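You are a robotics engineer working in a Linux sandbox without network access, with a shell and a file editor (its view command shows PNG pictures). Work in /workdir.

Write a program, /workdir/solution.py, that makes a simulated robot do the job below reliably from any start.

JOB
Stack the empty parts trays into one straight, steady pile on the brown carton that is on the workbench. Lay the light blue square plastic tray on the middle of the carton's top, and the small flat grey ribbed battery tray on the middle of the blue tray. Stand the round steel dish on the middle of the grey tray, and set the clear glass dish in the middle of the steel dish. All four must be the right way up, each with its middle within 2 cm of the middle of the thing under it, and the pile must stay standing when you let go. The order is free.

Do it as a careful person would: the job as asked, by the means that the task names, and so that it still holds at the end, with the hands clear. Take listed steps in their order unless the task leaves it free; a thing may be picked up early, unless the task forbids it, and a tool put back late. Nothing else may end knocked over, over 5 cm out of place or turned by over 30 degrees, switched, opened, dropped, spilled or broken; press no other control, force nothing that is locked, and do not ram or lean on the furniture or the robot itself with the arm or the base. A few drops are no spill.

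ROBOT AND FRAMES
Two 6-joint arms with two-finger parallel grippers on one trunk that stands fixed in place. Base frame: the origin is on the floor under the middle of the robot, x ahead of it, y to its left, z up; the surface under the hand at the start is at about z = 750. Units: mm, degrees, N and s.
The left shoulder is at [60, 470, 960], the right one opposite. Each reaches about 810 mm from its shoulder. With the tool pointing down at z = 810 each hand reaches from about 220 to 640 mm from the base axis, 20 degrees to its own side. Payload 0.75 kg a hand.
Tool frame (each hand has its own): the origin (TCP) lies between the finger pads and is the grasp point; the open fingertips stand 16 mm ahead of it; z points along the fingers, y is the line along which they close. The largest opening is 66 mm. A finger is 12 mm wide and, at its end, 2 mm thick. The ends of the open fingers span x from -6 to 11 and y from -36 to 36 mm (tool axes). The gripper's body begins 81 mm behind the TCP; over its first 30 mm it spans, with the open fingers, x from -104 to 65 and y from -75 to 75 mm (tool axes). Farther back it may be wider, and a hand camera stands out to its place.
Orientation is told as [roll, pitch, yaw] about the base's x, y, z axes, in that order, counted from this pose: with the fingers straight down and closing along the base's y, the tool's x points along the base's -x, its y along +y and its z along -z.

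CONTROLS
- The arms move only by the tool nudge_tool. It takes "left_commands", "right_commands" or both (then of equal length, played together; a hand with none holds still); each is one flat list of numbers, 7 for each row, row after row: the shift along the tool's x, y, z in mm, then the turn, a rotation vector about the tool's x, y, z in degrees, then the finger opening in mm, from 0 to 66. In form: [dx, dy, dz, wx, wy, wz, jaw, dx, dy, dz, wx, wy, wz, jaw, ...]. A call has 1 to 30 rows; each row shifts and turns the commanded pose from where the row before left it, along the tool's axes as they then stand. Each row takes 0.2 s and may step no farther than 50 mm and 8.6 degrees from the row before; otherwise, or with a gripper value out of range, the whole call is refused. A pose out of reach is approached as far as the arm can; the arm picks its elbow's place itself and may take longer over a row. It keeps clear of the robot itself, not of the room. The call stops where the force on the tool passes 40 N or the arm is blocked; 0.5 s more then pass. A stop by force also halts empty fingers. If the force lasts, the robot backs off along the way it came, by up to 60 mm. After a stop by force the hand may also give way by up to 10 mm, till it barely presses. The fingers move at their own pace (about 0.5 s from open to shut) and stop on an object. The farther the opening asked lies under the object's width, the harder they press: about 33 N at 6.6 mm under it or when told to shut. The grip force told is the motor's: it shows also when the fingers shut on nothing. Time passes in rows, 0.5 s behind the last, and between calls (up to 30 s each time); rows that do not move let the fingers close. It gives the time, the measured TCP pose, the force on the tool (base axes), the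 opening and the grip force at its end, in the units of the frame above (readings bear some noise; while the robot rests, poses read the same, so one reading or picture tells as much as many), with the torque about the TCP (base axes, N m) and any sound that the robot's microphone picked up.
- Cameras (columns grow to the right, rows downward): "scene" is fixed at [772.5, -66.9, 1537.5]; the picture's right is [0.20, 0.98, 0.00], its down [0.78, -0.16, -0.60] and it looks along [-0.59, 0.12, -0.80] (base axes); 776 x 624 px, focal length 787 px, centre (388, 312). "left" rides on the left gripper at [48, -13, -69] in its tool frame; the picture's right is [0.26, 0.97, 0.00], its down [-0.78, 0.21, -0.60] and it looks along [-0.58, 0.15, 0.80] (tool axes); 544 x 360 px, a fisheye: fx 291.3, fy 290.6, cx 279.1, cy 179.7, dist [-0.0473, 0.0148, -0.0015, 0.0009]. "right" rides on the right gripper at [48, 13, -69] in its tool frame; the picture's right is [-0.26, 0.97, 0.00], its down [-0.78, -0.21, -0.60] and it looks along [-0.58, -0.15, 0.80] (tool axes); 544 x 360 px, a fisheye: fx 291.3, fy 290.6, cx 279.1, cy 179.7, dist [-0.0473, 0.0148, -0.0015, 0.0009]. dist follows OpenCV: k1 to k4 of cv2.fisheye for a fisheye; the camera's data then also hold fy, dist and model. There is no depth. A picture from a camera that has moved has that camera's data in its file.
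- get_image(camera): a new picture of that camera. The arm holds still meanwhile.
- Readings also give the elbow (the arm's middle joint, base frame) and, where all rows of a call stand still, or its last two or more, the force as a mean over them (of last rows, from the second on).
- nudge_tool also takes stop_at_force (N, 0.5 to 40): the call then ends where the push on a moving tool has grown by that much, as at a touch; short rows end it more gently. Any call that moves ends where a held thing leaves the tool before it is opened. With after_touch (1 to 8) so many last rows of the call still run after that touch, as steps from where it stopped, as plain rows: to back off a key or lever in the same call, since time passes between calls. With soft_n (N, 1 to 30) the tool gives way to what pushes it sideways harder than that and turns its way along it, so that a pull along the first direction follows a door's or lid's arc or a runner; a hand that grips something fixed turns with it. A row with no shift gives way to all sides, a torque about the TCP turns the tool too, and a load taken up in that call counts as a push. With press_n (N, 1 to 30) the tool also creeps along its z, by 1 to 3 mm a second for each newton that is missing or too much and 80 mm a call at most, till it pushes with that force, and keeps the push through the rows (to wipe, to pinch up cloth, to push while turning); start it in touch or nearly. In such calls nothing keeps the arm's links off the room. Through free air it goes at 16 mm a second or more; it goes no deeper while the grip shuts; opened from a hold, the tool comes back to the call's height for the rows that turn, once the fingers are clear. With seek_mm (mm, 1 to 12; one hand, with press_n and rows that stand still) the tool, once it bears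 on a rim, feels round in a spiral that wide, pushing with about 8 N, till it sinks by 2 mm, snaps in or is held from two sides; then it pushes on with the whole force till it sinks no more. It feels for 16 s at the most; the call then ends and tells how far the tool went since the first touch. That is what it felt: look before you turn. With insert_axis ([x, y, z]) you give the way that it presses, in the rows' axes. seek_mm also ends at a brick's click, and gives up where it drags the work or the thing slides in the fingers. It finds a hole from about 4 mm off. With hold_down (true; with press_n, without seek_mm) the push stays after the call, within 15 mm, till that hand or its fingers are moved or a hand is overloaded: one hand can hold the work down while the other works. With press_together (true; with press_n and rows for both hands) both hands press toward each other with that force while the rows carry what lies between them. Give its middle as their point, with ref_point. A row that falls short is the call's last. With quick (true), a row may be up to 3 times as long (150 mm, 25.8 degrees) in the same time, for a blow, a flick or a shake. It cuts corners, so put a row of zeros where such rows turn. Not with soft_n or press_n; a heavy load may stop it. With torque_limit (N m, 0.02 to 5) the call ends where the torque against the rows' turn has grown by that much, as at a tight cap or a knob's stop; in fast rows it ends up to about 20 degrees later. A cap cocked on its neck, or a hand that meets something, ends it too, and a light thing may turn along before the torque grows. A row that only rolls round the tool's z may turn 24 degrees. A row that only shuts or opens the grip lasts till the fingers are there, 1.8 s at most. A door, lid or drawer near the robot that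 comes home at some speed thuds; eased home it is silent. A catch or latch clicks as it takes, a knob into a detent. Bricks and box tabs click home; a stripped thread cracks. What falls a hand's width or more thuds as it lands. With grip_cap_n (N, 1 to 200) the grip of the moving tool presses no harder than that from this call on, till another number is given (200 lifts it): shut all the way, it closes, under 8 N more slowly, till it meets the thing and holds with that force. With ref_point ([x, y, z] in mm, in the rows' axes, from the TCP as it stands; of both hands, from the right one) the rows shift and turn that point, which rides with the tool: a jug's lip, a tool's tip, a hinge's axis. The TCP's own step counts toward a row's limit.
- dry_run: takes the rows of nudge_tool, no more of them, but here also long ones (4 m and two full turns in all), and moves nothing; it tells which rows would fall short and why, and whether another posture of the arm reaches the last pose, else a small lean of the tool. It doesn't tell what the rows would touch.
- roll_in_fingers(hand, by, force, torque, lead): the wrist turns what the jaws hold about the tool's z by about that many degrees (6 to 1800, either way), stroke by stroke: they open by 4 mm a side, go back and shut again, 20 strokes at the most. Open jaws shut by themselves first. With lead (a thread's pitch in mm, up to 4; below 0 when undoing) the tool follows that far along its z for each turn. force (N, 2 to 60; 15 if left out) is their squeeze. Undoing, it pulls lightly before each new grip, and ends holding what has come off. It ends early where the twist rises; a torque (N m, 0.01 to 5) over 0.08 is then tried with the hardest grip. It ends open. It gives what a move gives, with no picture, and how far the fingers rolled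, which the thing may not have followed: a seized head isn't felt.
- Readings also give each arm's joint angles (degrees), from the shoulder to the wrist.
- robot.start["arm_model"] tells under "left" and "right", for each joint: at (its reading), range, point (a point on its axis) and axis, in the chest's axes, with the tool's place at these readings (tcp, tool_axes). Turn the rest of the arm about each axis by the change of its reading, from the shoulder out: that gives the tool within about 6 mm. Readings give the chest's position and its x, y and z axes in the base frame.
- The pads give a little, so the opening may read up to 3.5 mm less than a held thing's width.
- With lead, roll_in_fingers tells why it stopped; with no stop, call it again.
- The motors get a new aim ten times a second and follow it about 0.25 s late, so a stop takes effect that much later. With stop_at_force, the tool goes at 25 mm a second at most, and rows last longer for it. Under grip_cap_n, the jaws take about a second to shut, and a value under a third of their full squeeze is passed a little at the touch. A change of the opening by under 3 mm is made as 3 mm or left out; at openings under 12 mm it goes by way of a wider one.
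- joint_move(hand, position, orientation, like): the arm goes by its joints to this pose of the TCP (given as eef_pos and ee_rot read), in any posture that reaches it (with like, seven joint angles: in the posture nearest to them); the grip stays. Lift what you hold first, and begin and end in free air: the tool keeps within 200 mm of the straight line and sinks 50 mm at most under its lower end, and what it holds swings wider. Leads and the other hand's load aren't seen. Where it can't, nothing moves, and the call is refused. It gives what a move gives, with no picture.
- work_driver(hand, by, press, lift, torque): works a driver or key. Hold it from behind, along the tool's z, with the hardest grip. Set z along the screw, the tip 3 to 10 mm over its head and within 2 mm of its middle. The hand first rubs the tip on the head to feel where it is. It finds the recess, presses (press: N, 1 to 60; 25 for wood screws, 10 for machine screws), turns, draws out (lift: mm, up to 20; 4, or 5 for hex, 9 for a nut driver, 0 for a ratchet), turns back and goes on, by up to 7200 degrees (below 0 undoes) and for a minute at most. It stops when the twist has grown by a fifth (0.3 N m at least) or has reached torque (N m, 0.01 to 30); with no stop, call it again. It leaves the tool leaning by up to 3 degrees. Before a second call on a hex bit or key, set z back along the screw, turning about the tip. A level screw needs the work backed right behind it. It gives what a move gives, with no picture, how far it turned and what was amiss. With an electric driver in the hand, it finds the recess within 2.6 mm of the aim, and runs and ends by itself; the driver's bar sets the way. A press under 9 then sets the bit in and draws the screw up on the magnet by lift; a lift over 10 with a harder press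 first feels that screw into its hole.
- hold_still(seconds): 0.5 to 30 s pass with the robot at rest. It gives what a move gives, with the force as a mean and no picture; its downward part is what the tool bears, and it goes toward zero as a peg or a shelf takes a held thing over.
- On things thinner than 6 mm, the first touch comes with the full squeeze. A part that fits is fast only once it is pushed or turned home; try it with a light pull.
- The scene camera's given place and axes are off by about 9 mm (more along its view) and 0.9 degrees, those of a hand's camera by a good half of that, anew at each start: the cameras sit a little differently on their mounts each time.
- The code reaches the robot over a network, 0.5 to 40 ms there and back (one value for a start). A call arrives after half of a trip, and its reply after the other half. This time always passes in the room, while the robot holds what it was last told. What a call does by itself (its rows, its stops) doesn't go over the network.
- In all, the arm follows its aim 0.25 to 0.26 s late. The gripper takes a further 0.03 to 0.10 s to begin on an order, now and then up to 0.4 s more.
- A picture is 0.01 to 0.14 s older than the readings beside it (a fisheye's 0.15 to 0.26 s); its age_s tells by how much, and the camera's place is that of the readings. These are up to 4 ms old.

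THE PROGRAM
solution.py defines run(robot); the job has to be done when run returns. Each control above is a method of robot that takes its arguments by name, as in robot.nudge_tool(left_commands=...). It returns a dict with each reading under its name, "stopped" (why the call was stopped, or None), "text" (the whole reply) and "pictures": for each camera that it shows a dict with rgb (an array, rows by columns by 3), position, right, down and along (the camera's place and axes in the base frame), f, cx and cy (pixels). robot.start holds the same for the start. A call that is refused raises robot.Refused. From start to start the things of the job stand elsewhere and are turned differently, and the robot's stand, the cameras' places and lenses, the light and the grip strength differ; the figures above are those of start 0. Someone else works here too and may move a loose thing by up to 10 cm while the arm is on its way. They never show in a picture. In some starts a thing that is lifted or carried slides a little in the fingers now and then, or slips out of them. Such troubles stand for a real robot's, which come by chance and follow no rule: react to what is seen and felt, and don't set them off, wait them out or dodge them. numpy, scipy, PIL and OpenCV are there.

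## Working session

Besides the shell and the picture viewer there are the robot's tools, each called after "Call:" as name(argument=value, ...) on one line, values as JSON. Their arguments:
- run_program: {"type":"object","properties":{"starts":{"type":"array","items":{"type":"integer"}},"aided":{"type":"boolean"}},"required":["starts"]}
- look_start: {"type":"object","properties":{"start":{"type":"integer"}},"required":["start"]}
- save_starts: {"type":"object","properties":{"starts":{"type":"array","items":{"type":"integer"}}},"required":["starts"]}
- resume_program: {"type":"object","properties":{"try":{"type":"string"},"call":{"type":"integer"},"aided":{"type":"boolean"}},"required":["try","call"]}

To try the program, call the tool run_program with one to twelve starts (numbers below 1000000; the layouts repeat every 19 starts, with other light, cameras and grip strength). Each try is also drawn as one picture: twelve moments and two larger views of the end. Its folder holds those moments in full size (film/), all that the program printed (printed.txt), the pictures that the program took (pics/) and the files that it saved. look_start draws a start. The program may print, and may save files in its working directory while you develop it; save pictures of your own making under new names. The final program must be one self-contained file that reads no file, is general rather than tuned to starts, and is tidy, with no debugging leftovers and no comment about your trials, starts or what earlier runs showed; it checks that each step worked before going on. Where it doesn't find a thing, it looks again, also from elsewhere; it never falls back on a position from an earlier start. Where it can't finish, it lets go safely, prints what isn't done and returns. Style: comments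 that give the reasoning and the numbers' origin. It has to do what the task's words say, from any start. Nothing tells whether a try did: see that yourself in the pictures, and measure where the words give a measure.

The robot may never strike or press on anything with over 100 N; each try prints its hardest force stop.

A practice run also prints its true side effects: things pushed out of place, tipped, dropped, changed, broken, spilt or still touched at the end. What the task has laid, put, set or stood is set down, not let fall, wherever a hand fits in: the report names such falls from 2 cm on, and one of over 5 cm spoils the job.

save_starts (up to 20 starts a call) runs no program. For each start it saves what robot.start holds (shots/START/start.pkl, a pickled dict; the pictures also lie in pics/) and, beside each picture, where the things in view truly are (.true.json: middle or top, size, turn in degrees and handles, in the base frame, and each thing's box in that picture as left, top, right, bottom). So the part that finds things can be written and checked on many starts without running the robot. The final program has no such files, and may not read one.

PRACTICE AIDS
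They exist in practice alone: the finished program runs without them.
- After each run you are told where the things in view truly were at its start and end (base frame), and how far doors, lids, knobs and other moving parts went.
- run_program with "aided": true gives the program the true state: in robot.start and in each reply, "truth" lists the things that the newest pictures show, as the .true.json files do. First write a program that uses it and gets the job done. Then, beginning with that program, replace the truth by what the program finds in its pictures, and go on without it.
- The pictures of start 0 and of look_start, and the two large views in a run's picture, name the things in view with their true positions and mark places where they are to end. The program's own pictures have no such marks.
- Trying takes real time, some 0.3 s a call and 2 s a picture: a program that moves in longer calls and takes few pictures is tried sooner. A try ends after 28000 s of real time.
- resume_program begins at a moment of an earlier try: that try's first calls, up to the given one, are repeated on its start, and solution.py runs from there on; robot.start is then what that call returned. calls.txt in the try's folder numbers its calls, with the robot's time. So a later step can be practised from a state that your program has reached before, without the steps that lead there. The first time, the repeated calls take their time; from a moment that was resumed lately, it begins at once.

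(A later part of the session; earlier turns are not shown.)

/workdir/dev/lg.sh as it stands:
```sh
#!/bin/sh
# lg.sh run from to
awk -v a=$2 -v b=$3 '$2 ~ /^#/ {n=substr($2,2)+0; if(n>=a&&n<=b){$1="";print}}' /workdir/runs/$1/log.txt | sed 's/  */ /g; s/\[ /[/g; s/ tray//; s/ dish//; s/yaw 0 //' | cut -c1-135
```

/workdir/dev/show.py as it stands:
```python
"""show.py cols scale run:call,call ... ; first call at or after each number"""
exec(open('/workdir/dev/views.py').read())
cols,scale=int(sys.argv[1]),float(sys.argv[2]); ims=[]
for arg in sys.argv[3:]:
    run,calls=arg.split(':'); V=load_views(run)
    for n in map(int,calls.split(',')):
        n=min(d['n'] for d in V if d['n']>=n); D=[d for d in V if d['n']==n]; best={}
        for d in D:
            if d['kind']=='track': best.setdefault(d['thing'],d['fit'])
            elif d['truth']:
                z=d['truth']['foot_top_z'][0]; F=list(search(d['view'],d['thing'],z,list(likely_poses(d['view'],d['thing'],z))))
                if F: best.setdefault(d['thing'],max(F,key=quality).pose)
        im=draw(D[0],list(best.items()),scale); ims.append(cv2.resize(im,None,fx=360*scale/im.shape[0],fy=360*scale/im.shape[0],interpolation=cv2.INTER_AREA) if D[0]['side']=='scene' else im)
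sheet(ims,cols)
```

View /workdir/runs/017_start13/film.png

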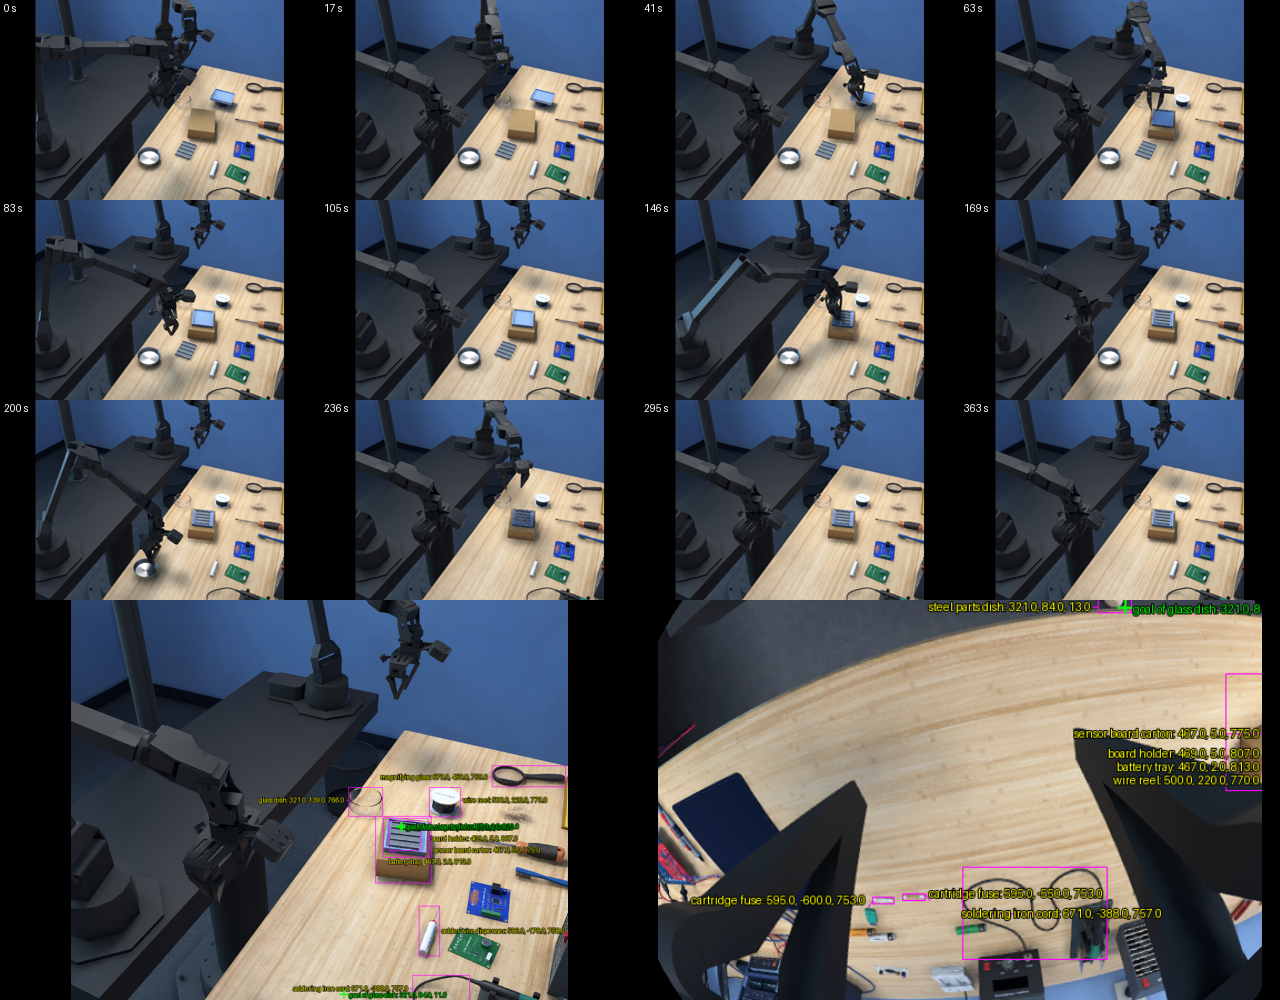

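```bash
cd /workdir && sh dev/lg.sh 017_start13 58 64; echo; sh dev/lg.sh 017_start13 100 148; sed -n 120,134p runs/017_start13/calls.txt | cut -c1-300
```

```text
 #58 track grey 0.74 0.79 s0 [0.1 0.3 1.1 -0.5 0.5 -0.1] err [9.8 -1.1 1.1] yaw -1 tilt 0.8/0 sp0.6
 #60 track grey 0.75 0.81 s0 [0.1 -0. 1.1 -0.3 0.4 0.1] err [10.1 -0.1 1.1] yaw -1 tilt 0.5/0 sp0.5
 #61 move touch [0.5 0. 1.7 -0.1 -0. 0.1]
 #62 jaw 30 42.0 29.0 bias [0. -0. 0. 0.3 -3. 0. ]
 #63 STOPPED stopped in row 7 (right hand): the held thing left the tool; the commanded pose is now the measured one
 #63 PRINT Trouble: the right arm was stopped: stopped in row 7 (right hand): the held thing left the tool; the commanded pose is now t
 #63 find
 #64 move [-1.1 -1.1 -4.6 -0.7 0.8 -0.3]

 #100 sight carton 0.75 0.83 z750 err [12.2 -0. 0.5] yaw -1 tilt 0.8/0 | 0.57 0.86 z750 err [37.2 3.5 -19.7] yaw -2 tilt 5.4/0
 #100 track blue 0.87 0.91 s0 [0. -0.1 0.3 -0.1 0.4 -0. ] err [10.4 0.4 0.3] yaw -1 tilt 0.4/0 sp0.7
 #100 track grey 0.66 1.00 s2 [-0.3 -1.2 -2.4 -0.5 0.2 -0.5] err [13.4 1.4 -2.9] yaw -1 tilt 0.5/0 sp0.8
 #100 PILE carto [467. 5. 750.] t0 blue [469. 5. 800.] t0 grey [467. 2. 809.] t0
 #101 PLAN steel right 1.4 lean 5 [359. -28. 43. 46.] [490. -22. 44. -8.] goal [350. 0. 750.] 60
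 #101 inspect_pile
 #103 sight carton 0.75 0.84 z750 err [11.1 -0.4 -0.1] yaw -1 tilt 0.6/0 | 0.52 0.80 z750 err [35.2 -14.8 0.7] yaw 89 tilt 0.7/0
 #103 track blue 0.87 0.93 s0 [0. -0. 0.1 -0. 0.4 -0. ] err [9.8 0.3 0.1] yaw -1 tilt 0.4/0 sp0.7
 #103 track grey 0.64 1.00 s2 [0. 0. -2.6 -0.5 0.1 -0.1] err [12.8 1.4 -3.1] yaw -2 tilt 0.5/0 sp0.8
 #103 PILE carto [467. 5. 750.] t0 blue [469. 5. 800.] t0 grey [467. 2. 809.] t0
 #105 sight steel 0.86 1.00 z750 err [10.7 -0.6 -1.1] tilt 0.6/0
 #106 PLAN steel right 1.3 lean 5 [371. -28. 44. 43.] [442. -27. 42. 11.] goal [430. -160. 750.] 30
 #106 pick
 #109 track steel 0.05 0.84 s1 [-3.1 -1.9 1.3 -0.2 -0.7 0. ] err [-11.4 60. 0.8] tilt 0.7/0 sp2.4
 #109 PRINT Trouble: the steel is no longer under the hand.
 #110 PLAN steel right 1.4 lean 5 [421. -19. 56. 60.] [442. -27. 42. 11.] goal [430. -160. 750.] 60
 #110 inspect_pile
 #111 move [-1.1 1.2 3.1 0.1 -0.2 -0.1]
 #113 sight carton 0.75 0.83 z750 err [9.7 2.1 0.9] yaw -1 tilt 0.4/0 | 0.51 0.83 z750 err [34.3 -12.5 0.4] yaw 89 tilt 0.4/0
 #113 track blue 0.87 0.94 s0 [0.2 -0.1 0.5 0. 0.5 -0.1] err [9. 2.3 0.5] yaw -1 tilt 0.5/0 sp0.7
 #113 track grey 0.64 1.00 s1 [-0.1 -0.1 -2.2 -0.4 0.1 0.2] err [11.9 3.3 -2.7] yaw -1 tilt 0.4/0 sp0.8
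 #113 PILE carto [467. 5. 750.] t0 blue [469. 5. 800.] t0 grey [467. 2. 809.] t0
 #115 sight steel 0.87 1.00 z750 err [8.6 -1. -1.5] tilt 0.3/0 | 0.64 0.59 z750 err [200.1 371. 1.7] yaw 0 tilt 4.8/0
 #117 sight steel 0.87 1.00 z750 err [11.9 1.2 -0.3] tilt 0.4/0
 #118 PLAN steel right 1.4 lean 5 [392. -23. 51. 56.] [472. -23. 41. -7.] goal [350. -20. 750.] 90
 #118 pick
 #121 track steel 0.79 0.84 s0 [-2. 1.9 0.8 0. -0.5 0. ] err [9.7 3.1 0.3] tilt 0.5/0 sp0.7
 #124 track steel 0.78 0.81 s0 [-0.4 0.1 0.9 0.3 -0.4 0. ] err [9.5 2.5 0.4] tilt 0.5/0 sp0.6
 #125 move touch [-0.9 2.6 0.3 -0. -0.2 0.1]
 #126 jaw 0 0.9 29.3 bias [-0.1 0.7 -0.9 0.8 -2.4 -0.3]
 #127 move [0.2 -2.4 -2.1 -0.1 0.2 -0.2]
 #128 hold steel 0.89 0.58 s1 [-1.3 0.1 -1.5 0.2 -0.4 -0.1] err [10.4 0.1 -1. ] tilt 0.5/0 sp0.9
 #128 hold+ steel 0.92 0.58 s0 [-1.2 -0.5 -1.9 -0.2 -0.3 -0.1] err [10.4 -0.4 -1.4] tilt 0.7/0 sp1.4
 #128 set_aside
 #129 move [-1.4 -0.5 -1.7 -0.1 0.2 -0.1]
 #130 STOPPED stopped in row 13 (right hand): the held thing left the tool; the commanded pose is now the measured one
 #130 PRINT Trouble: the right arm was stopped: stopped in row 13 (right hand): the held thing left the tool; the commanded pose is now
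 #130 find
 #132 sight steel 0.63 1.00 z808 err [148. -97. 799.5] tilt 5.4/0 | 0.60 1.00 z808 err [158.7 -118.9 810.6] yaw 0 tilt 3.1/0
 #134 sight steel 0.49 1.00 z808 err [145.8 -89.5 808.3] tilt 4.5/0 | 0.44 1.00 z816 err [137. -92.5 815.7] yaw 0 tilt 0.6/0
 #136 sight steel 0.54 1.00 z816 err [124.6 -90.1 817.6] tilt 3.7/0 | 0.53 1.00 z808 err [139.8 -85.4 804.3] yaw 0 tilt 4.3/0
 #136 PLAN steel left 0.9 lean 14 [518. 5. 45. 33.] [524. 7. 45. 36.] goal [478.9 5.2 816.5] -1
 #136 inspect_pile
 #139 sight carton 0.72 0.89 z750 err [-5.8 -3.6 2. ] yaw -0 tilt 4.3/0 | 0.56 0.78 z750 err [-7.7 4.4 -1.2] yaw -0 tilt 5.4/0
 #141 sight carton 0.70 0.86 z750 err [-7.3 -3.1 -0.6] yaw -1 tilt 0.6/0 | 0.51 0.96 z750 err [-16.5 19.8 3.3] yaw -1 tilt 6.5/0
 #141 track blue 0.88 0.87 s1 [1.1 -0.5 -1.2 -0.4 0.4 -0.1] err [-5.8 -3.3 -1.2] yaw -1 tilt 0.5/0 sp0.7
 #141 track grey 0.67 1.00 s3 [-0.6 -1.2 -2.9 0.8 0.4 0.6] err [-3.4 -3.6 -3.4] yaw -1 tilt 0.9/0 sp0.9
 #141 PILE carto [467. 5. 750.] t0 blue [469. 5. 800.] t0 grey [467. 2. 809.] t0
 #143 sight steel 0.44 1.00 z808 err [131.4 -73.8 804.3] tilt 6.5/0 | 0.44 1.00 z816 err [116.8 -71.8 819.6] yaw 0 tilt 2.8/0
 #145 sight steel 0.52 1.00 z816 err [112.5 -74.8 817. ] tilt 9.3/0 | 0.49 1.00 z808 err [121. -78.7 808.1] yaw 0 tilt 7.4/0
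 #145 PLAN steel left 0.8 lean 14 [504. -4. 45. 39.] [522. 9. 45. 33.] goal [463.6 -1.6 816.5] -1
 #145 pick
 #148 track steel 0.39 0.82 s1 [2.1 6. 2.2 0.1 -0.3 0. ] err [114.6 -68.8 819.3] tilt 9.0/0 sp0.9
 #148 PRINT Trouble: the steel is no longer under the hand.
 #148 PLAN steel left 1.0 lean 22 [520. 11. 46. -2.] [515. 14. 38. 14.] goal [463.6 -1.6 816.5] -16
 #148 inspect_pile
120 194.6 s nudge_tool
121 194.6 s get_image
122 195.9 s nudge_tool
123 196.8 s nudge_tool
124 196.9 s get_image
125 198.5 s nudge_tool
126 200.3 s nudge_tool
127 202.0 s nudge_tool
128 202.1 s get_image
129 203.9 s nudge_tool
130 207.6 s nudge_tool
131 210.9 s nudge_tool
132 211.0 s get_image
133 215.2 s nudge_tool
134 215.3 s get_image
```

```bash
cd /workdir && sh dev/lg.sh 017_start9 14 70
```

```text
 #15 track blue 0.73 0.79 s0 [0.4 0. 0.9 0.3 -0.2 -0.1] err [8.7 2.8 0.9] yaw 1 tilt 0.3/0 sp0.5
 #18 track blue 0.74 0.79 s0 [-0.2 -0.6 0.4 0.2 -0.2 -0.1] err [8.2 2. 0.4] yaw 1 tilt 0.3/0 sp0.5
 #20 track blue 0.71 0.79 s0 [0. 0.3 0.1 0.1 -0.1 0. ] err [7.9 2.3 0.1] yaw 1 tilt 0.1/0 sp0.5
 #21 move touch [1.9 -1.5 4.7 -0.4 -0.4 -0.1]
 #22 jaw 0 2.9 25.8 bias [0.1 -0.3 -0.5 -0.5 -0.1 2.9]
 #23 move [-2. 0.4 -2.1 -0.1 0.5 0.5]
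 #24 hold blue 0.77 0.58 s6 [-5.5 0.7 1.2 2.1 0.3 0.7] err [7.8 3. -1. ] yaw 1 tilt 1.8/1 sp0.5
 #24 hold+ blue 0.81 0.58 s2 [-5.7 0.3 1.9 1.5 0.2 0.4] err [7.6 2.8 -0.3] yaw 1 tilt 1.1/1 sp0.7
 #24 set_aside
 #25 move [-3.4 -1.5 -1.4 0.2 0.3 -0.3]
 #28 hold blue 0.58 0.59 s2 [-1.1 0.5 -2.5 -1.4 1.5 -0.2] err [8. -6. 1.] yaw -0 tilt 4.0/4 sp0.6
 #28 hold* blue 0.79 0.61 s2 [-3.1 4.4 -2.7 -1.6 1.3 -0.2] err [6. -2.1 0.8] yaw -0 tilt 4.0/4 sp0.7
 #28 lower
 #29 move touch [4. 0.3 7.2 -0.3 -0.6 -0.2]
 #30 hold blue 0.80 0.61 s0 [0. -0.1 0.1 0. 0.1 -0.1] err [6.5 -1.6 1.3] yaw 1 tilt 0.4/0 sp0.5
 #30 hold+ blue 0.80 0.61 s0 [-0. -0. 0.2 -0.1 0.2 -0.1] err [6.5 -1.6 1.5] yaw 1 tilt 0.3/0 sp0.8
 #30 let_go
 #32 jaw 18 17.9 0.1 bias [0.1 -0.3 -0.5 -0.5 -0.1 2.9]
 #33 move [-0.5 1.8 -11.1 0.8 0.8 -0.2]
 #33 PLAN blue left 5.6 lean 29 [550. -10. 36. 19.] [460. 36. 44. -83.] goal [424.9 151.5 800. ] 5
 #33 inspect_pile
 #35 force [23.0, -23.6, -2.8]
 #36 move [-2.2 -0.1 -4.3 0.2 0.4 -0. ]
 #38 sight carton 0.82 0.99 z750 err [5.7 0.8 -0.8] yaw 1 tilt 0.4/0 | 0.55 1.00 z750 err [17.4 1. -7.3] yaw -0 tilt 6.7/0
 #38 PILE carto [420. 152. 750.] t0
 #40 sight blue 0.81 1.00 z750 err [8. -4.5 -0.2] yaw 1 tilt 0.2/0 | 0.53 1.00 z750 err [2.9 3.6 2.5] yaw -1 tilt 6.8/0
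 #40 PLAN blue left 5.7 lean 29 [557. -10. 38. 19.] [460. 36. 45. -84.] goal [425.5 152. 800. ] 5
 #40 pick
 #43 track blue 0.81 0.84 s1 [-2.6 1.1 1.8 -0.2 0.1 -0.1] err [5.2 -3.4 1.8] yaw 1 tilt 0.3/0 sp0.5
 #48 track blue 0.78 0.82 s0 [0.7 -0.3 0.4 -0.2 0. 0. ] err [5.8 -3.4 0.4] yaw 1 tilt 0.2/0 sp0.6
 #50 track blue 0.78 0.82 s0 [-0. -0. 0.2 -0.2 0. -0.1] err [5.8 -3.1 0.2] tilt 0.2/0 sp0.6
 #53 track blue 0.80 0.82 s0 [0.1 0. -0.2 -0.1 -0. -0.1] err [5.9 -2.9 -0.2] tilt 0.1/0 sp0.5
 #54 move touch [2. -3.5 13.7 -1. -0.8 0.1]
 #54 PRINT Trouble: the fingers did not get down beside the wall of the blue.
 #54 PLAN blue left 6.3 lean 29 [554. -10. 37. 20.] [460. 36. 45. -84.] goal [425.5 152. 800. ] 5
 #54 inspect_pile
 #55 move [-1.2 2.4 -7. 0.6 0.3 0.2]
 #57 sight carton 0.82 0.99 z750 err [4.7 1.1 -2.2] tilt 0.0/0 | 0.55 1.00 z750 err [16.3 1.4 -8.8] yaw -0 tilt 6.7/0
 #57 PILE carto [420. 152. 750.] t0
 #59 sight blue 0.81 1.00 z750 err [8. -3.9 -1.2] yaw 1 tilt 0.5/0 | 0.52 1.00 z750 err [3.3 3.6 1. ] yaw -1 tilt 6.7/0
 #59 PLAN blue left 6.4 lean 29 [557. -10. 38. 19.] [461. 36. 45. -83.] goal [426.1 151.8 800. ] 5
 #59 pick
 #62 track blue 0.82 0.83 s0 [-2. 0.3 1.5 -0.2 0. -0.3] err [5.5 -4.2 1.5] tilt 0.2/0 sp0.5
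 #67 move [-1.8 0.4 -2.9 0.3 0.4 0.2]
 #68 track blue 0.77 0.80 s0 [0.6 -0.6 0.9 -0.2 -0.1 -0. ] err [5.9 -4.6 0.9] tilt 0.2/0 sp0.6
 #69 move touch [0.7 -2. 10.2 -0.5 -0.7 -0.4]
 #69 PRINT Trouble: the fingers did not get down beside the wall of the blue.
 #69 PLAN blue left 7.0 lean 29 [555. -10. 37. 19.] [461. 36. 45. -83.] goal [426.1 151.8 800. ] 5
 #69 inspect_pile
```

```bash
cd /workdir && grep -H "STOPPED\|slid" runs/*/log.txt | cut -c1-150; grep -l "left the tool" runs/*/printed.txt
```

```text
runs/012_start3/log.txt:  126 #89 STOPPED stopped in row 18 (right hand): the held thing left the tool; the commanded pose is now the measured one t: 
runs/013_start5/log.txt:   98 #66 STOPPED stopped in row 4 (right hand): the held thing left the tool; the commanded pose is now the measured one
runs/014_start7/log.txt:   90 #52 STOPPED stopped in row 5 (right hand): the held thing left the tool; the commanded pose is now the measured one
runs/016_start17/log.txt:   74 #50 STOPPED stopped in row 4 (right hand): the held thing left the tool; the commanded pose is now the measured one
runs/017_start13/log.txt:  100 #63 STOPPED stopped in row 7 (right hand): the held thing left the tool; the commanded pose is now the measured one
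runs/017_start13/log.txt:  208 #130 STOPPED stopped in row 13 (right hand): the held thing left the tool; the commanded pose is now the measured one
runs/012_start3/printed.txt
runs/013_start5/printed.txt
runs/014_start7/printed.txt
runs/016_start17/printed.txt
runs/017_start13/printed.txt
```

```bash
cd /workdir && for r in 012 013 014 015 016; do python3 dev/sum.py $r | grep "==\|slid\|STOPPED\|PRINT" | cut -c1-140; done
```

```text
== 012_start0 228 #152 cpu 45
    #44 PRINT Trouble: the grey tray is no longer under the hand.
    #69 slid from 0.57 hold* grey tray 0.64 0.66 s0 [ 0.4 -1.9 3. -3.1 -0.8 1.1] err [-3.7 -1.6 1.2] yaw -0 tilt 2.3/0 sp0.4
== 012_start1 192 #131 cpu 38
    #86 slid from 0.74 hold* steel dish 0.84 0.49 s0 [-0.7 0.4 0.1 1.5 1.8 0.7] err [-2. 3.3 0. ] yaw 0 tilt 1.1/1 sp1.7
== 012_start3 336 #242 cpu 68
    #23 slid from 0.61 hold* blue tray 0.89 0.41 s1 [-0.8 -1. -5.1 -1.8 4.2 -0.3] err [ 0.6 -1.5 1.1] yaw -0 tilt 4.8/5 sp0.7
    #67 slid from 0.61 hold* grey tray 0.69 0.65 s1 [ 3.6 4.5 0.6 -0.7 1.4 -0.1] err [-2. 1.9 2.1] yaw 1 tilt 2.6/2 sp1.1
    #89 STOPPED stopped in row 18 (right hand): the held thing left the tool; the commanded pose is now the measured one t: 125.6
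    #89 PRINT Trouble: the right arm was stopped: stopped in row 18 (right hand): the held thing left the tool; the commanded pose is now th
    #120 slid from 0.73 hold* steel dish 0.90 0.52 s0 [ 0.6 -1.4 -2. -4.9 -0.4 -1.8] err [ 2.9 -0.7 -1.4] yaw 0 tilt 3.9/4 sp1.6
    #122 PRINT Trouble: the steel dish does not go down onto its seat.
    #160 slid from 0.68 hold* steel dish 0.84 0.51 s2 [ 1.8 0.3 -6.7 -0.9 0.3 -0.1] err [ 4. -2.9 -0.7] yaw 0 tilt 0.8/1 sp1.7
    #169 PRINT Trouble: the steel dish does not go down onto its seat.
    #191 slid from 0.24 hold* steel dish 0.48 0.50 s6 [ -0.1 -6.6 -7. -12.9 7.1 -4.7] err [ 4.4 -5.8 -6. ] yaw 0 tilt 14.0/1 sp1.8
    #195 slid from 0.47 hold* steel dish 0.72 0.51 s6 [ 4.7 6.9 3.5 9.9 -11.5 4. ] err [ 5.6 -0.8 -1.9] yaw 0 tilt 14.9/15 sp2.0
    #225 slid from 0.59 hold* glass dish 0.72 0.43 s0 [ 0.2 -1.8 -2.1 -4.4 -0.2 -0.5] err [ 4.2 -2. 0.3] yaw 0 tilt 3.8/2 sp2.2
    #235 slid from 0.62 hold* glass dish 0.74 0.42 s1 [ 1.3 0.7 3. 0.9 -4. 0.9] err [ 3.3 -1.4 0.3] yaw 0 tilt 4.6/4 sp2.4
== 013_start4 238 #118 cpu 63
    #5 PRINT Trouble: the carton is not where it was last seen.
    #30 PRINT Trouble: the carton is nowhere to be seen.
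    #34 PRINT Trouble: the carton is not where it was last seen.
    #59 PRINT Trouble: the carton is nowhere to be seen.
    #63 PRINT Trouble: the carton is not where it was last seen.
    #88 PRINT Trouble: the carton is nowhere to be seen.
    #92 PRINT Trouble: the carton is not where it was last seen.
    #117 PRINT Trouble: the carton is nowhere to be seen.
    #118 PRINT Not done: the blue tray is not on the carton.
    #118 PRINT Not done: the grey tray is not on the blue tray.
    #118 PRINT Not done: the steel dish is not on the grey tray.
    #118 PRINT Not done: the glass dish is not on the steel dish.
== 013_start5 247 #171 cpu 51
    #45 PRINT Trouble: the grey tray is no longer under the hand.
    #50 PRINT Trouble: the grey tray is not where it was last seen.
    #66 STOPPED stopped in row 4 (right hand): the held thing left the tool; the commanded pose is now the measured one
    #66 PRINT Trouble: the right arm was stopped: stopped in row 4 (right hand): the held thing left the tool; the commanded pose is now the
    #101 slid from 0.65 hold* grey tray 0.78 0.65 s1 [ 0.5 0.5 -2.5 -3.2 2.3 -0.3] err [-2.8 4.2 0.4] yaw -0 tilt 0.7/1 sp0.9
    #155 slid from 0.68 hold+ glass dish 0.79 0.42 s1 [ 0. -4. -2.1 -3.1 0.4 -0.5] err [-5.2 1.9 -1.5] yaw 0 tilt 2.1/2 sp2.0
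== 013_start8 195 #141 cpu 36
== 013_start9 263 #195 cpu 49
    #57 PRINT Trouble: the fingers did not get down beside the wall of the grey tray.
    #119 PRINT Trouble: the steel dish is no longer under the hand.
    #137 slid from 0.67 hold+ steel dish 0.87 0.52 s2 [ 1.4 -2.6 2.3 -2.8 3. -1.3] err [0.6 0.9 0.5] yaw 0 tilt 5.0/5 sp1.4
    #140 slid from 0.28 hold* steel dish 0.88 0.58 s2 [-0. 2.7 -5.8 2.2 2.7 2. ] err [ 3.1 2.4 -0.3] yaw 0 tilt 2.9/3 sp1.4
== 013_start15 189 #132 cpu 35
    #115 slid from 0.62 hold+ glass dish 0.73 0.38 s1 [ 3.2 -1.8 -0.7 -0.9 -2.4 -0.3] err [ 4.5 0.4 -0.4] yaw 0 tilt 2.3/1 sp2.3
== 014_start2 230 #149 cpu 61
    #133 slid from 0.50 hold* glass dish 0.57 0.41 s0 [ 0.5 -0.5 2.6 0.3 0.4 -0.1] err [0.9 2.3 0.7] yaw 0 tilt 0.7/0 sp2.4
== 014_start4 94 #59 cpu 31
    #42 PRINT Trouble: the blue tray does not go down onto its seat.
    #43 PRINT Trouble: the blue tray cannot be set down there as it is held.
    #44 PRINT Trouble: the blue tray cannot be set down there as it is held.
    #45 PRINT Trouble: the blue tray cannot be set down there as it is held.
    #46 PRINT Trouble: the blue tray cannot be set down there as it is held.
    #47 PRINT Trouble: the blue tray cannot be set down there as it is held.
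    #48 PRINT Trouble: the blue tray cannot be set down there as it is held.
    #49 PRINT Trouble: the blue tray cannot be set down there as it is held.
    #50 PRINT Trouble: the blue tray cannot be set down there as it is held.
    #59 PRINT Not done: the blue tray is not on the carton.
    #59 PRINT Not done: the grey tray is not on the blue tray.
    #59 PRINT Not done: the steel dish is not on the grey tray.
    #59 PRINT Not done: the glass dish is not on the steel dish.
== 014_start6 205 #135 cpu 49
    #62 slid from 0.64 hold+ grey tray 0.71 0.69 s1 [ 3.1 4.2 0.3 3. -1. 0.8] err [0.8 3.9 0.9] yaw 0 tilt 3.0/0 sp0.8
    #118 slid from 0.70 hold* glass dish 0.79 0.43 s1 [ 0.3 -3.7 -1. -2.7 -0.3 -0.4] err [-0.3 -3.4 1.4] yaw 0 tilt 1.7/1 sp2.1
== 014_start7 245 #153 cpu 66
    #19 slid from 0.61 hold* blue tray 0.81 0.51 s1 [-1.2 0.6 -5.5 -1.1 4.2 -0.2] err [-4.6 1.6 1.5] yaw 0 tilt 4.8/4 sp0.6
    #52 STOPPED stopped in row 5 (right hand): the held thing left the tool; the commanded pose is now the measured one
    #52 PRINT Trouble: the right arm was stopped: stopped in row 5 (right hand): the held thing left the tool; the commanded pose is now the
    #104 slid from 0.71 hold* steel dish 0.78 0.51 s1 [ 1.7 -1.7 -3.6 -2.7 -0.7 -0.9] err [ 0.3 6.5 -1.6] yaw 0 tilt 3.2/4 sp1.5
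    #137 slid from 0.69 hold+ glass dish 0.79 0.44 s0 [-0.3 -1.3 -0.7 -3.1 0.1 -0.1] err [-2.7 -0.2 0.7] yaw 0 tilt 1.4/3 sp2.0
== 014_start10 210 #138 cpu 51
    #61 slid from 0.61 hold* grey tray 0.73 0.72 s1 [ 2.5 -0.5 -0.8 -0.7 -3.9 0. ] err [-2.7 -3.1 -1.4] yaw -2 tilt 4.2/0 sp0.8
== 014_start11 210 #131 cpu 54
    #62 slid from 0.59 hold* grey tray 0.71 0.68 s3 [ 0.4 2.2 0. 9.6 0.2 -0.1] err [ 3.3 -3.2 1. ] yaw 0 tilt 9.4/0 sp0.5
== 015_start4 289 #173 cpu 74
    #39 PRINT Trouble: the blue tray does not go down onto its seat.
    #97 slid from 0.59 hold* grey tray 0.69 0.69 s1 [ 1.6 0. -1.9 -0.9 -3.4 0. ] err [18.4 -2.1 -1.2] yaw -1 tilt 3.7/1 sp0.5
    #126 slid from 0.82 hold+ steel dish 0.88 0.49 s1 [ 3.1 -2.5 -1.9 -0.9 0.1 0.5] err [-3.4 -3.3 -0.2] yaw 0 tilt 1.0/0 sp1.5
== 015_start12 211 #136 cpu 50
== 015_start13 245 #155 cpu 62
    #44 PRINT Trouble: the grey tray is no longer under the hand.
    #98 slid from 0.58 hold* steel dish 0.86 0.60 s3 [ 2.1 -1. -6.8 0.1 0.9 -0. ] err [12.6 0.6 -0.2] yaw 0 tilt 0.4/1 sp1.4
    #138 slid from 0.26 hold* glass dish 0.77 0.48 s2 [ 0.1 -2.6 -4.9 -5.3 0.3 -0.8] err [-1.9 -0.8 -1.5] yaw 0 tilt 4.4/4 sp2.0
== 015_start14 349 #206 cpu 91
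    #120 PRINT Trouble: the glass dish is no longer under the hand.
    #132 PRINT Trouble: the glass dish is no longer under the hand.
    #144 PRINT Trouble: the glass dish is no longer under the hand.
    #156 PRINT Trouble: the glass dish is no longer under the hand.
    #168 PRINT Trouble: the glass dish is no longer under the hand.
    #180 PRINT Trouble: the glass dish is no longer under the hand.
    #192 PRINT Trouble: the glass dish is no longer under the hand.
    #204 PRINT Trouble: the glass dish is no longer under the hand.
    #206 PRINT Not done: the glass dish is not on the steel dish.
== 015_start16 224 #144 cpu 58
    #128 slid from 0.20 hold* glass dish 0.65 0.58 s5 [-1.3 -2.4 -8.6 -6. 2.1 -0.4] err [0.9 0.2 2.6] yaw 0 tilt 5.8/2 sp1.5
== 015_start17 190 #128 cpu 48
    #20 slid from 0.53 hold* blue tray 0.86 0.45 s3 [-0.8 -1.2 -7.2 -2.5 4.1 -0.6] err [-0.7 -2. 1.4] yaw 1 tilt 4.9/5 sp0.8
    #57 slid from 0.64 hold+ grey tray 0.71 0.70 s2 [ 3.8 2.9 -1.9 1.2 -0.9 0.1] err [10.7 1.9 -1.9] yaw -0 tilt 1.4/0 sp0.7
    #115 slid from 0.79 hold+ glass dish 0.91 0.43 s1 [-0.7 -2.1 -5. -2.2 1.8 -0.5] err [ 0.9 -3.1 1.4] yaw 0 tilt 1.6/1 sp1.9
== 015_start18 204 #137 cpu 48
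== 016_start4 202 #147 cpu 52
    #54 slid from 0.68 hold+ grey tray 0.75 0.69 s1 [ 1.9 0.6 -1.7 -0.1 -2.9 -0. ] err [18.9 -2.6 -2.6] yaw -1 tilt 2.8/0 sp0.4
== 016_start12 208 #148 cpu 52
== 016_start14 209 #148 cpu 54
    #59 slid from 0.68 hold+ grey tray 0.75 0.65 s1 [ 2.1 -0.3 -1.1 0.9 1.8 -0. ] err [3.2 1.3 0.1] yaw 0 tilt 1.2/1 sp1.0
== 016_start17 276 #208 cpu 75
    #50 STOPPED stopped in row 4 (right hand): the held thing left the tool; the commanded pose is now the measured one
    #50 PRINT Trouble: the right arm was stopped: stopped in row 4 (right hand): the held thing left the tool; the commanded pose is now the
    #91 PRINT Trouble: the grey tray does not sit well on the blue tray.
    #112 slid from 0.51 hold* grey tray 0.67 0.70 s1 [ 0.7 0.5 -3.9 -2.5 2.8 -0.4] err [9.8 2.3 0.5] yaw -1 tilt 0.5/1 sp0.8
    #118 slid from 0.59 hold* grey tray 0.72 0.69 s1 [ 1.6 1.5 -1.2 -3.6 3.4 -0.2] err [12.3 4.5 0.9] yaw -1 tilt 0.8/1 sp0.9
    #144 slid from 0.17 hold* steel dish 0.80 0.57 s4 [ 1. 1.9 -7.9 1.1 1.1 0.6] err [ 8.8 0.9 -0.1] yaw 0 tilt 1.8/1 sp1.4
    #182 slid from 0.67 hold+ glass dish 0.79 0.42 s1 [ 2. -1.3 -1.5 -2.1 -3.2 -0.3] err [ 1.5 -2.5 3.5] yaw 0 tilt 3.1/2 sp2.0
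    #198 slid from 0.63 hold* glass dish 0.87 0.46 s2 [-0.7 0.3 -6.3 -0.8 1.2 -0.2] err [ 0.1 -2.7 1.4] yaw 0 tilt 1.3/2 sp1.8
```

```bash
cd /workdir && sh dev/lg.sh 012_start3 80 100; sed -n 82,90p runs/012_start3/calls.txt; for x in "013_start5 62 68" "014_start7 48 55" "016_start17 46 53"; do set -- $x; echo $1; sh dev/lg.sh $1 $2 $3; sed -n "$2,$3p" runs/$1/calls.txt | tr '\n' ';'; echo; done
```

```text
 #80 track steel 0.86 0.93 s0 [-0.6 -1.6 -0.3 -0.2 -0.4 -0. ] err [-6.1 -2.9 -0.8] tilt 0.4/0 sp0.7
 #83 track steel 0.86 0.87 s0 [0.2 0.6 0.5 -0.2 -0.1 0. ] err [-6.3 -2.9 0. ] tilt 0.2/0 sp0.7
 #84 move touch [0.3 2.5 1.8 0.5 -0.3 0.1]
 #85 jaw 0 0.7 33.0 bias [1.6 0.1 -0.1 -4.8 1.5 -1. ]
 #87 hold steel 0.85 0.62 s1 [1.1 -0.5 -1.5 0.6 -0.4 0.5] err [-7. -4.2 -0.2] tilt 0.6/1 sp0.9
 #87 line_up
 #89 STOPPED stopped in row 18 (right hand): the held thing left the tool; the commanded pose is now the measured one t: 125.6
 #89 PRINT Trouble: the right arm was stopped: stopped in row 18 (right hand): the held thing left the tool; the commanded pose is now 
 #89 find
 #91 sight steel 0.66 1.00 z816 err [52.1 143.3 66.5] tilt 0.2/0 | 0.60 1.00 z750 err [-4.8 -3.5 -0.6] yaw 0 tilt 0.2/0
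 #91 PLAN steel left 0.8 lean 14 [515. 3. 42. 47.] [515. 8. 43. 36.] goal [515.4 55.2 816.5] 4
 #91 inspect_pile
 #93 sight carton 0.76 0.74 z750 err [2. -1.4 0.2] tilt 0.2/0
 #93 track blue 0.89 0.88 s0 [-0.5 -0. 0.4 0.3 0.2 0.1] err [1.5 -1.5 0.4] yaw -0 tilt 0.4/0 sp0.7
 #93 track grey 0.66 1.00 s1 [-2.6 -1.8 -0.2 -0. -0.1 0. ] err [1.8 -1.2 -0.7] tilt 0.1/0 sp0.9
 #93 PILE carto [523. 53. 750.] t0 blue [523. 53. 800.] t0 grey [521. 55. 809.] t0
 #95 sight steel 0.75 0.58 z750 err [1.4 -1.2 -1.1] tilt 0.1/0 | 0.55 0.70 z808 err [-5. 56.3 50.6] yaw 0 tilt 4.2/0
 #97 sight steel 0.85 1.00 z750 err [0.8 -1.7 -0.5] tilt 0.5/0
 #97 PLAN steel left 2.5 lean 22 [569. 3. 41. 36.] [514. 12. 37. 18.] goal [525.4 55.6 816.5] 19
 #97 pick
 #100 track steel 0.82 0.80 s0 [-0.6 1.2 1.6 0.1 -0.1 0. ] err [0.5 -0.8 1.1] tilt 0.2/0 sp0.7
82 114.2 s nudge_tool
83 114.3 s get_image
84 115.7 s nudge_tool
85 117.4 s nudge_tool
86 119.2 s nudge_tool
87 119.2 s get_image
88 121.0 s nudge_tool
89 125.6 s nudge_tool
90 129.1 s nudge_tool
013_start5
 #62 move touch [0. -1.5 1.7 0. -0.3 -0.3]
 #63 jaw 30 41.6 32.9 bias [1.2 0.5 -0.6 -3.3 1. 0.7]
 #64 move [0.2 0.3 -2.3 -0.3 0.4 0.2]
 #65 hold grey 0.77 0.63 s1 [1.8 -0. 0.6 -0.1 -0.2 0.3] err [-1.5 1.8 0.7] tilt 0.2/0 sp0.8
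 #65 hold+ grey 0.76 0.63 s0 [2.1 -0.1 0.4 -0.1 -0.3 0.3] err [-1.2 1.8 0.5] tilt 0.2/0 sp0.9
 #65 line_up
 #66 STOPPED stopped in row 4 (right hand): the held thing left the tool; the commanded pose is now the measured one
 #66 PRINT Trouble: the right arm was stopped: stopped in row 4 (right hand): the held thing left the tool; the commanded pose is now t
 #66 find
 #67 move [0.6 -0.4 2. 0.2 -0.4 -0.2]
62 92.9 s nudge_tool;63 94.6 s nudge_tool;64 96.4 s nudge_tool;65 96.4 s get_image;66 98.2 s nudge_tool;67 99.5 s nudge_tool;68 101.7 s nudge_tool;
014_start7
 #48 move touch [0.5 -0.1 1.7 0.2 -0.2 0.2]
 #49 jaw 30 41.9 28.0 bias [-0.9 -0.1 -0.4 3. 0.4 1.4]
 #50 move [-1.4 -0.6 -2. -0.1 0.6 -0.2]
 #51 hold grey 0.75 0.66 s0 [-0.1 -0.1 0.1 -0.6 -0. 0.2] err [2.2 3.7 0.7] tilt 0.5/0 sp0.6
 #51 hold+ grey 0.76 0.66 s0 [-0.1 -0. 0.2 -0.6 -0. 0.3] err [2.2 3.7 0.7] tilt 0.5/0 sp0.7
 #51 line_up
 #52 STOPPED stopped in row 5 (right hand): the held thing left the tool; the commanded pose is now the measured one
 #52 PRINT Trouble: the right arm was stopped: stopped in row 5 (right hand): the held thing left the tool; the commanded pose is now t
 #52 find
 #54 sight grey 0.84 1.00 z750 err [-4.9 -1.2 -18.3] tilt 1.1/0 | 0.52 1.00 z808 err [-46.4 187.2 55.1] yaw 7 tilt 2.4/0
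 #54 PLAN grey right 2.7 lean 22 [436. -30. 34. 73.] [558. 18. 58. -51.] goal [425.5 36.2 808.5] 92
 #54 inspect_pile
48 84.0 s nudge_tool;49 85.7 s nudge_tool;50 87.6 s nudge_tool;51 87.7 s get_image;52 89.8 s nudge_tool;53 92.2 s nudge_tool;54 92.2 s get_image;55 97.6 s nudge_tool;
016_start17
 #46 move touch [0. 0.4 2.5 -0.1 -0.2 0. ]
 #47 jaw 30 41.7 33.0 bias [0.1 0.2 -0.8 -0.4 -1.4 1.4]
 #48 move [-0.1 -1.1 -2. -0.1 0.3 -0.5]
 #49 hold grey 0.71 0.68 s0 [0.8 0.1 0.4 -0.1 0.1 0.5] err [9.8 0. 1.3] yaw -1 tilt 0.1/0 sp0.6
 #49 hold+ grey 0.72 0.68 s0 [0.8 0.1 0.4 -0.1 0.1 0.6] err [9.8 0.1 1.3] yaw -1 tilt 0.1/0 sp0.7
 #49 vantage [-25. 0. 50.]
 #50 STOPPED stopped in row 4 (right hand): the held thing left the tool; the commanded pose is now the measured one
 #50 PRINT Trouble: the right arm was stopped: stopped in row 4 (right hand): the held thing left the tool; the commanded pose is now t
 #50 find
 #53 sight grey 0.65 1.00 z750 err [-9.9 -19.6 -3.8] yaw -2 tilt 1.8/0 | 0.66 1.00 z750 err [-16.5 -29. -12. ] yaw -1 tilt 1.0/0
46 68.7 s nudge_tool;47 70.4 s nudge_tool;48 72.3 s nudge_tool;49 72.3 s get_image;50 74.2 s nudge_tool;51 75.5 s nudge_tool;52 78.0 s nudge_tool;53 78.0 s get_image;
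```

```bash
cd /workdir && ls runs/017_start13/film runs/017_start13/pics | head -90 | tr '\n' ' '; python3 dev/show.py 2 1.2 017_start13:124,128
```

```text
runs/017_start13/film: 00_0s.png 01_17s.png 02_41s.png 03_63s.png 04_83s.png 05_105s.png 06_146s.png 07_169s.png 08_200s.png 09_236s.png 10_295s.png 11_363s.png  runs/017_start13/pics: 000_left.json 000_left.png 000_right.json 000_right.png 000_scene.json 000_scene.png 003_scene.json 003_scene.png 004_scene.json 004_scene.png 006_left.json 006_left.png 009_left.json 009_left.png 010_scene.json 010_scene.png 013_left.json 013_left.png 015_left.json 015_left.png 016_scene.json 016_scene.png 020_left.json 020_left.png 024_left.json 024_left.png 029_left.json 029_left.png 033_left.json 033_left.png 037_left.json 037_left.png 040_left.json 040_left.png 043_left.json 043_left.png 050_left.json 050_left.png 051_scene.json 051_scene.png 055_right.json 055_right.png 058_right.json 058_right.png 059_scene.json 059_scene.png 062_right.json 062_right.png 069_right.json 069_right.png 072_right.json 072_right.png 079_scene.json 079_scene.png 081_right.json 081_right.png 084_right.json 084_right.png 086_right.json 086_right.png 090_right.json 090_right.png 092_right.json 092_right.png 097_right.json 097_right.png 100_right.json 100_right.png 102_right.json 102_right.png 109_right.json 109_right.png 112_right.json 112_right.png 119_right.json 
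```

```bash
cd /workdir && ls runs/017_start9/film; sed -n 28,70p runs/017_start9/calls.txt | tr '\n' ';'; python3 dev/show.py 3 0.8 017_start9:30,40,53,68,164,233
```

```text
00_0s.png
01_24s.png
02_63s.png
03_88s.png
04_124s.png
05_156s.png
06_205s.png
07_254s.png
08_336s.png
09_401s.png
10_510s.png
11_541s.png
28 45.4 s get_image;29 47.3 s nudge_tool;30 47.3 s get_image;31 48.5 s nudge_tool;32 50.5 s nudge_tool;33 52.4 s nudge_tool;34 54.1 s nudge_tool;35 55.2 s nudge_tool;36 56.5 s nudge_tool;37 58.7 s nudge_tool;38 58.7 s get_image;39 63.0 s nudge_tool;40 63.0 s get_image;41 68.4 s nudge_tool;42 70.0 s nudge_tool;43 70.0 s get_image;44 71.0 s nudge_tool;45 72.6 s nudge_tool;46 73.5 s nudge_tool;47 74.8 s nudge_tool;48 74.8 s get_image;49 75.9 s nudge_tool;50 75.9 s get_image;51 77.0 s nudge_tool;52 77.9 s nudge_tool;53 77.9 s get_image;54 79.4 s nudge_tool;55 81.5 s nudge_tool;56 83.6 s nudge_tool;57 83.6 s get_image;58 87.7 s nudge_tool;59 87.8 s get_image;60 92.7 s nudge_tool;61 94.2 s nudge_tool;62 94.2 s get_image;63 95.5 s nudge_tool;64 97.0 s nudge_tool;65 98.1 s nudge_tool;66 99.2 s nudge_tool;67 100.4 s nudge_tool;68 100.4 s get_image;69 101.8 s nudge_tool;70 104.2 s nudge_tool;
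```

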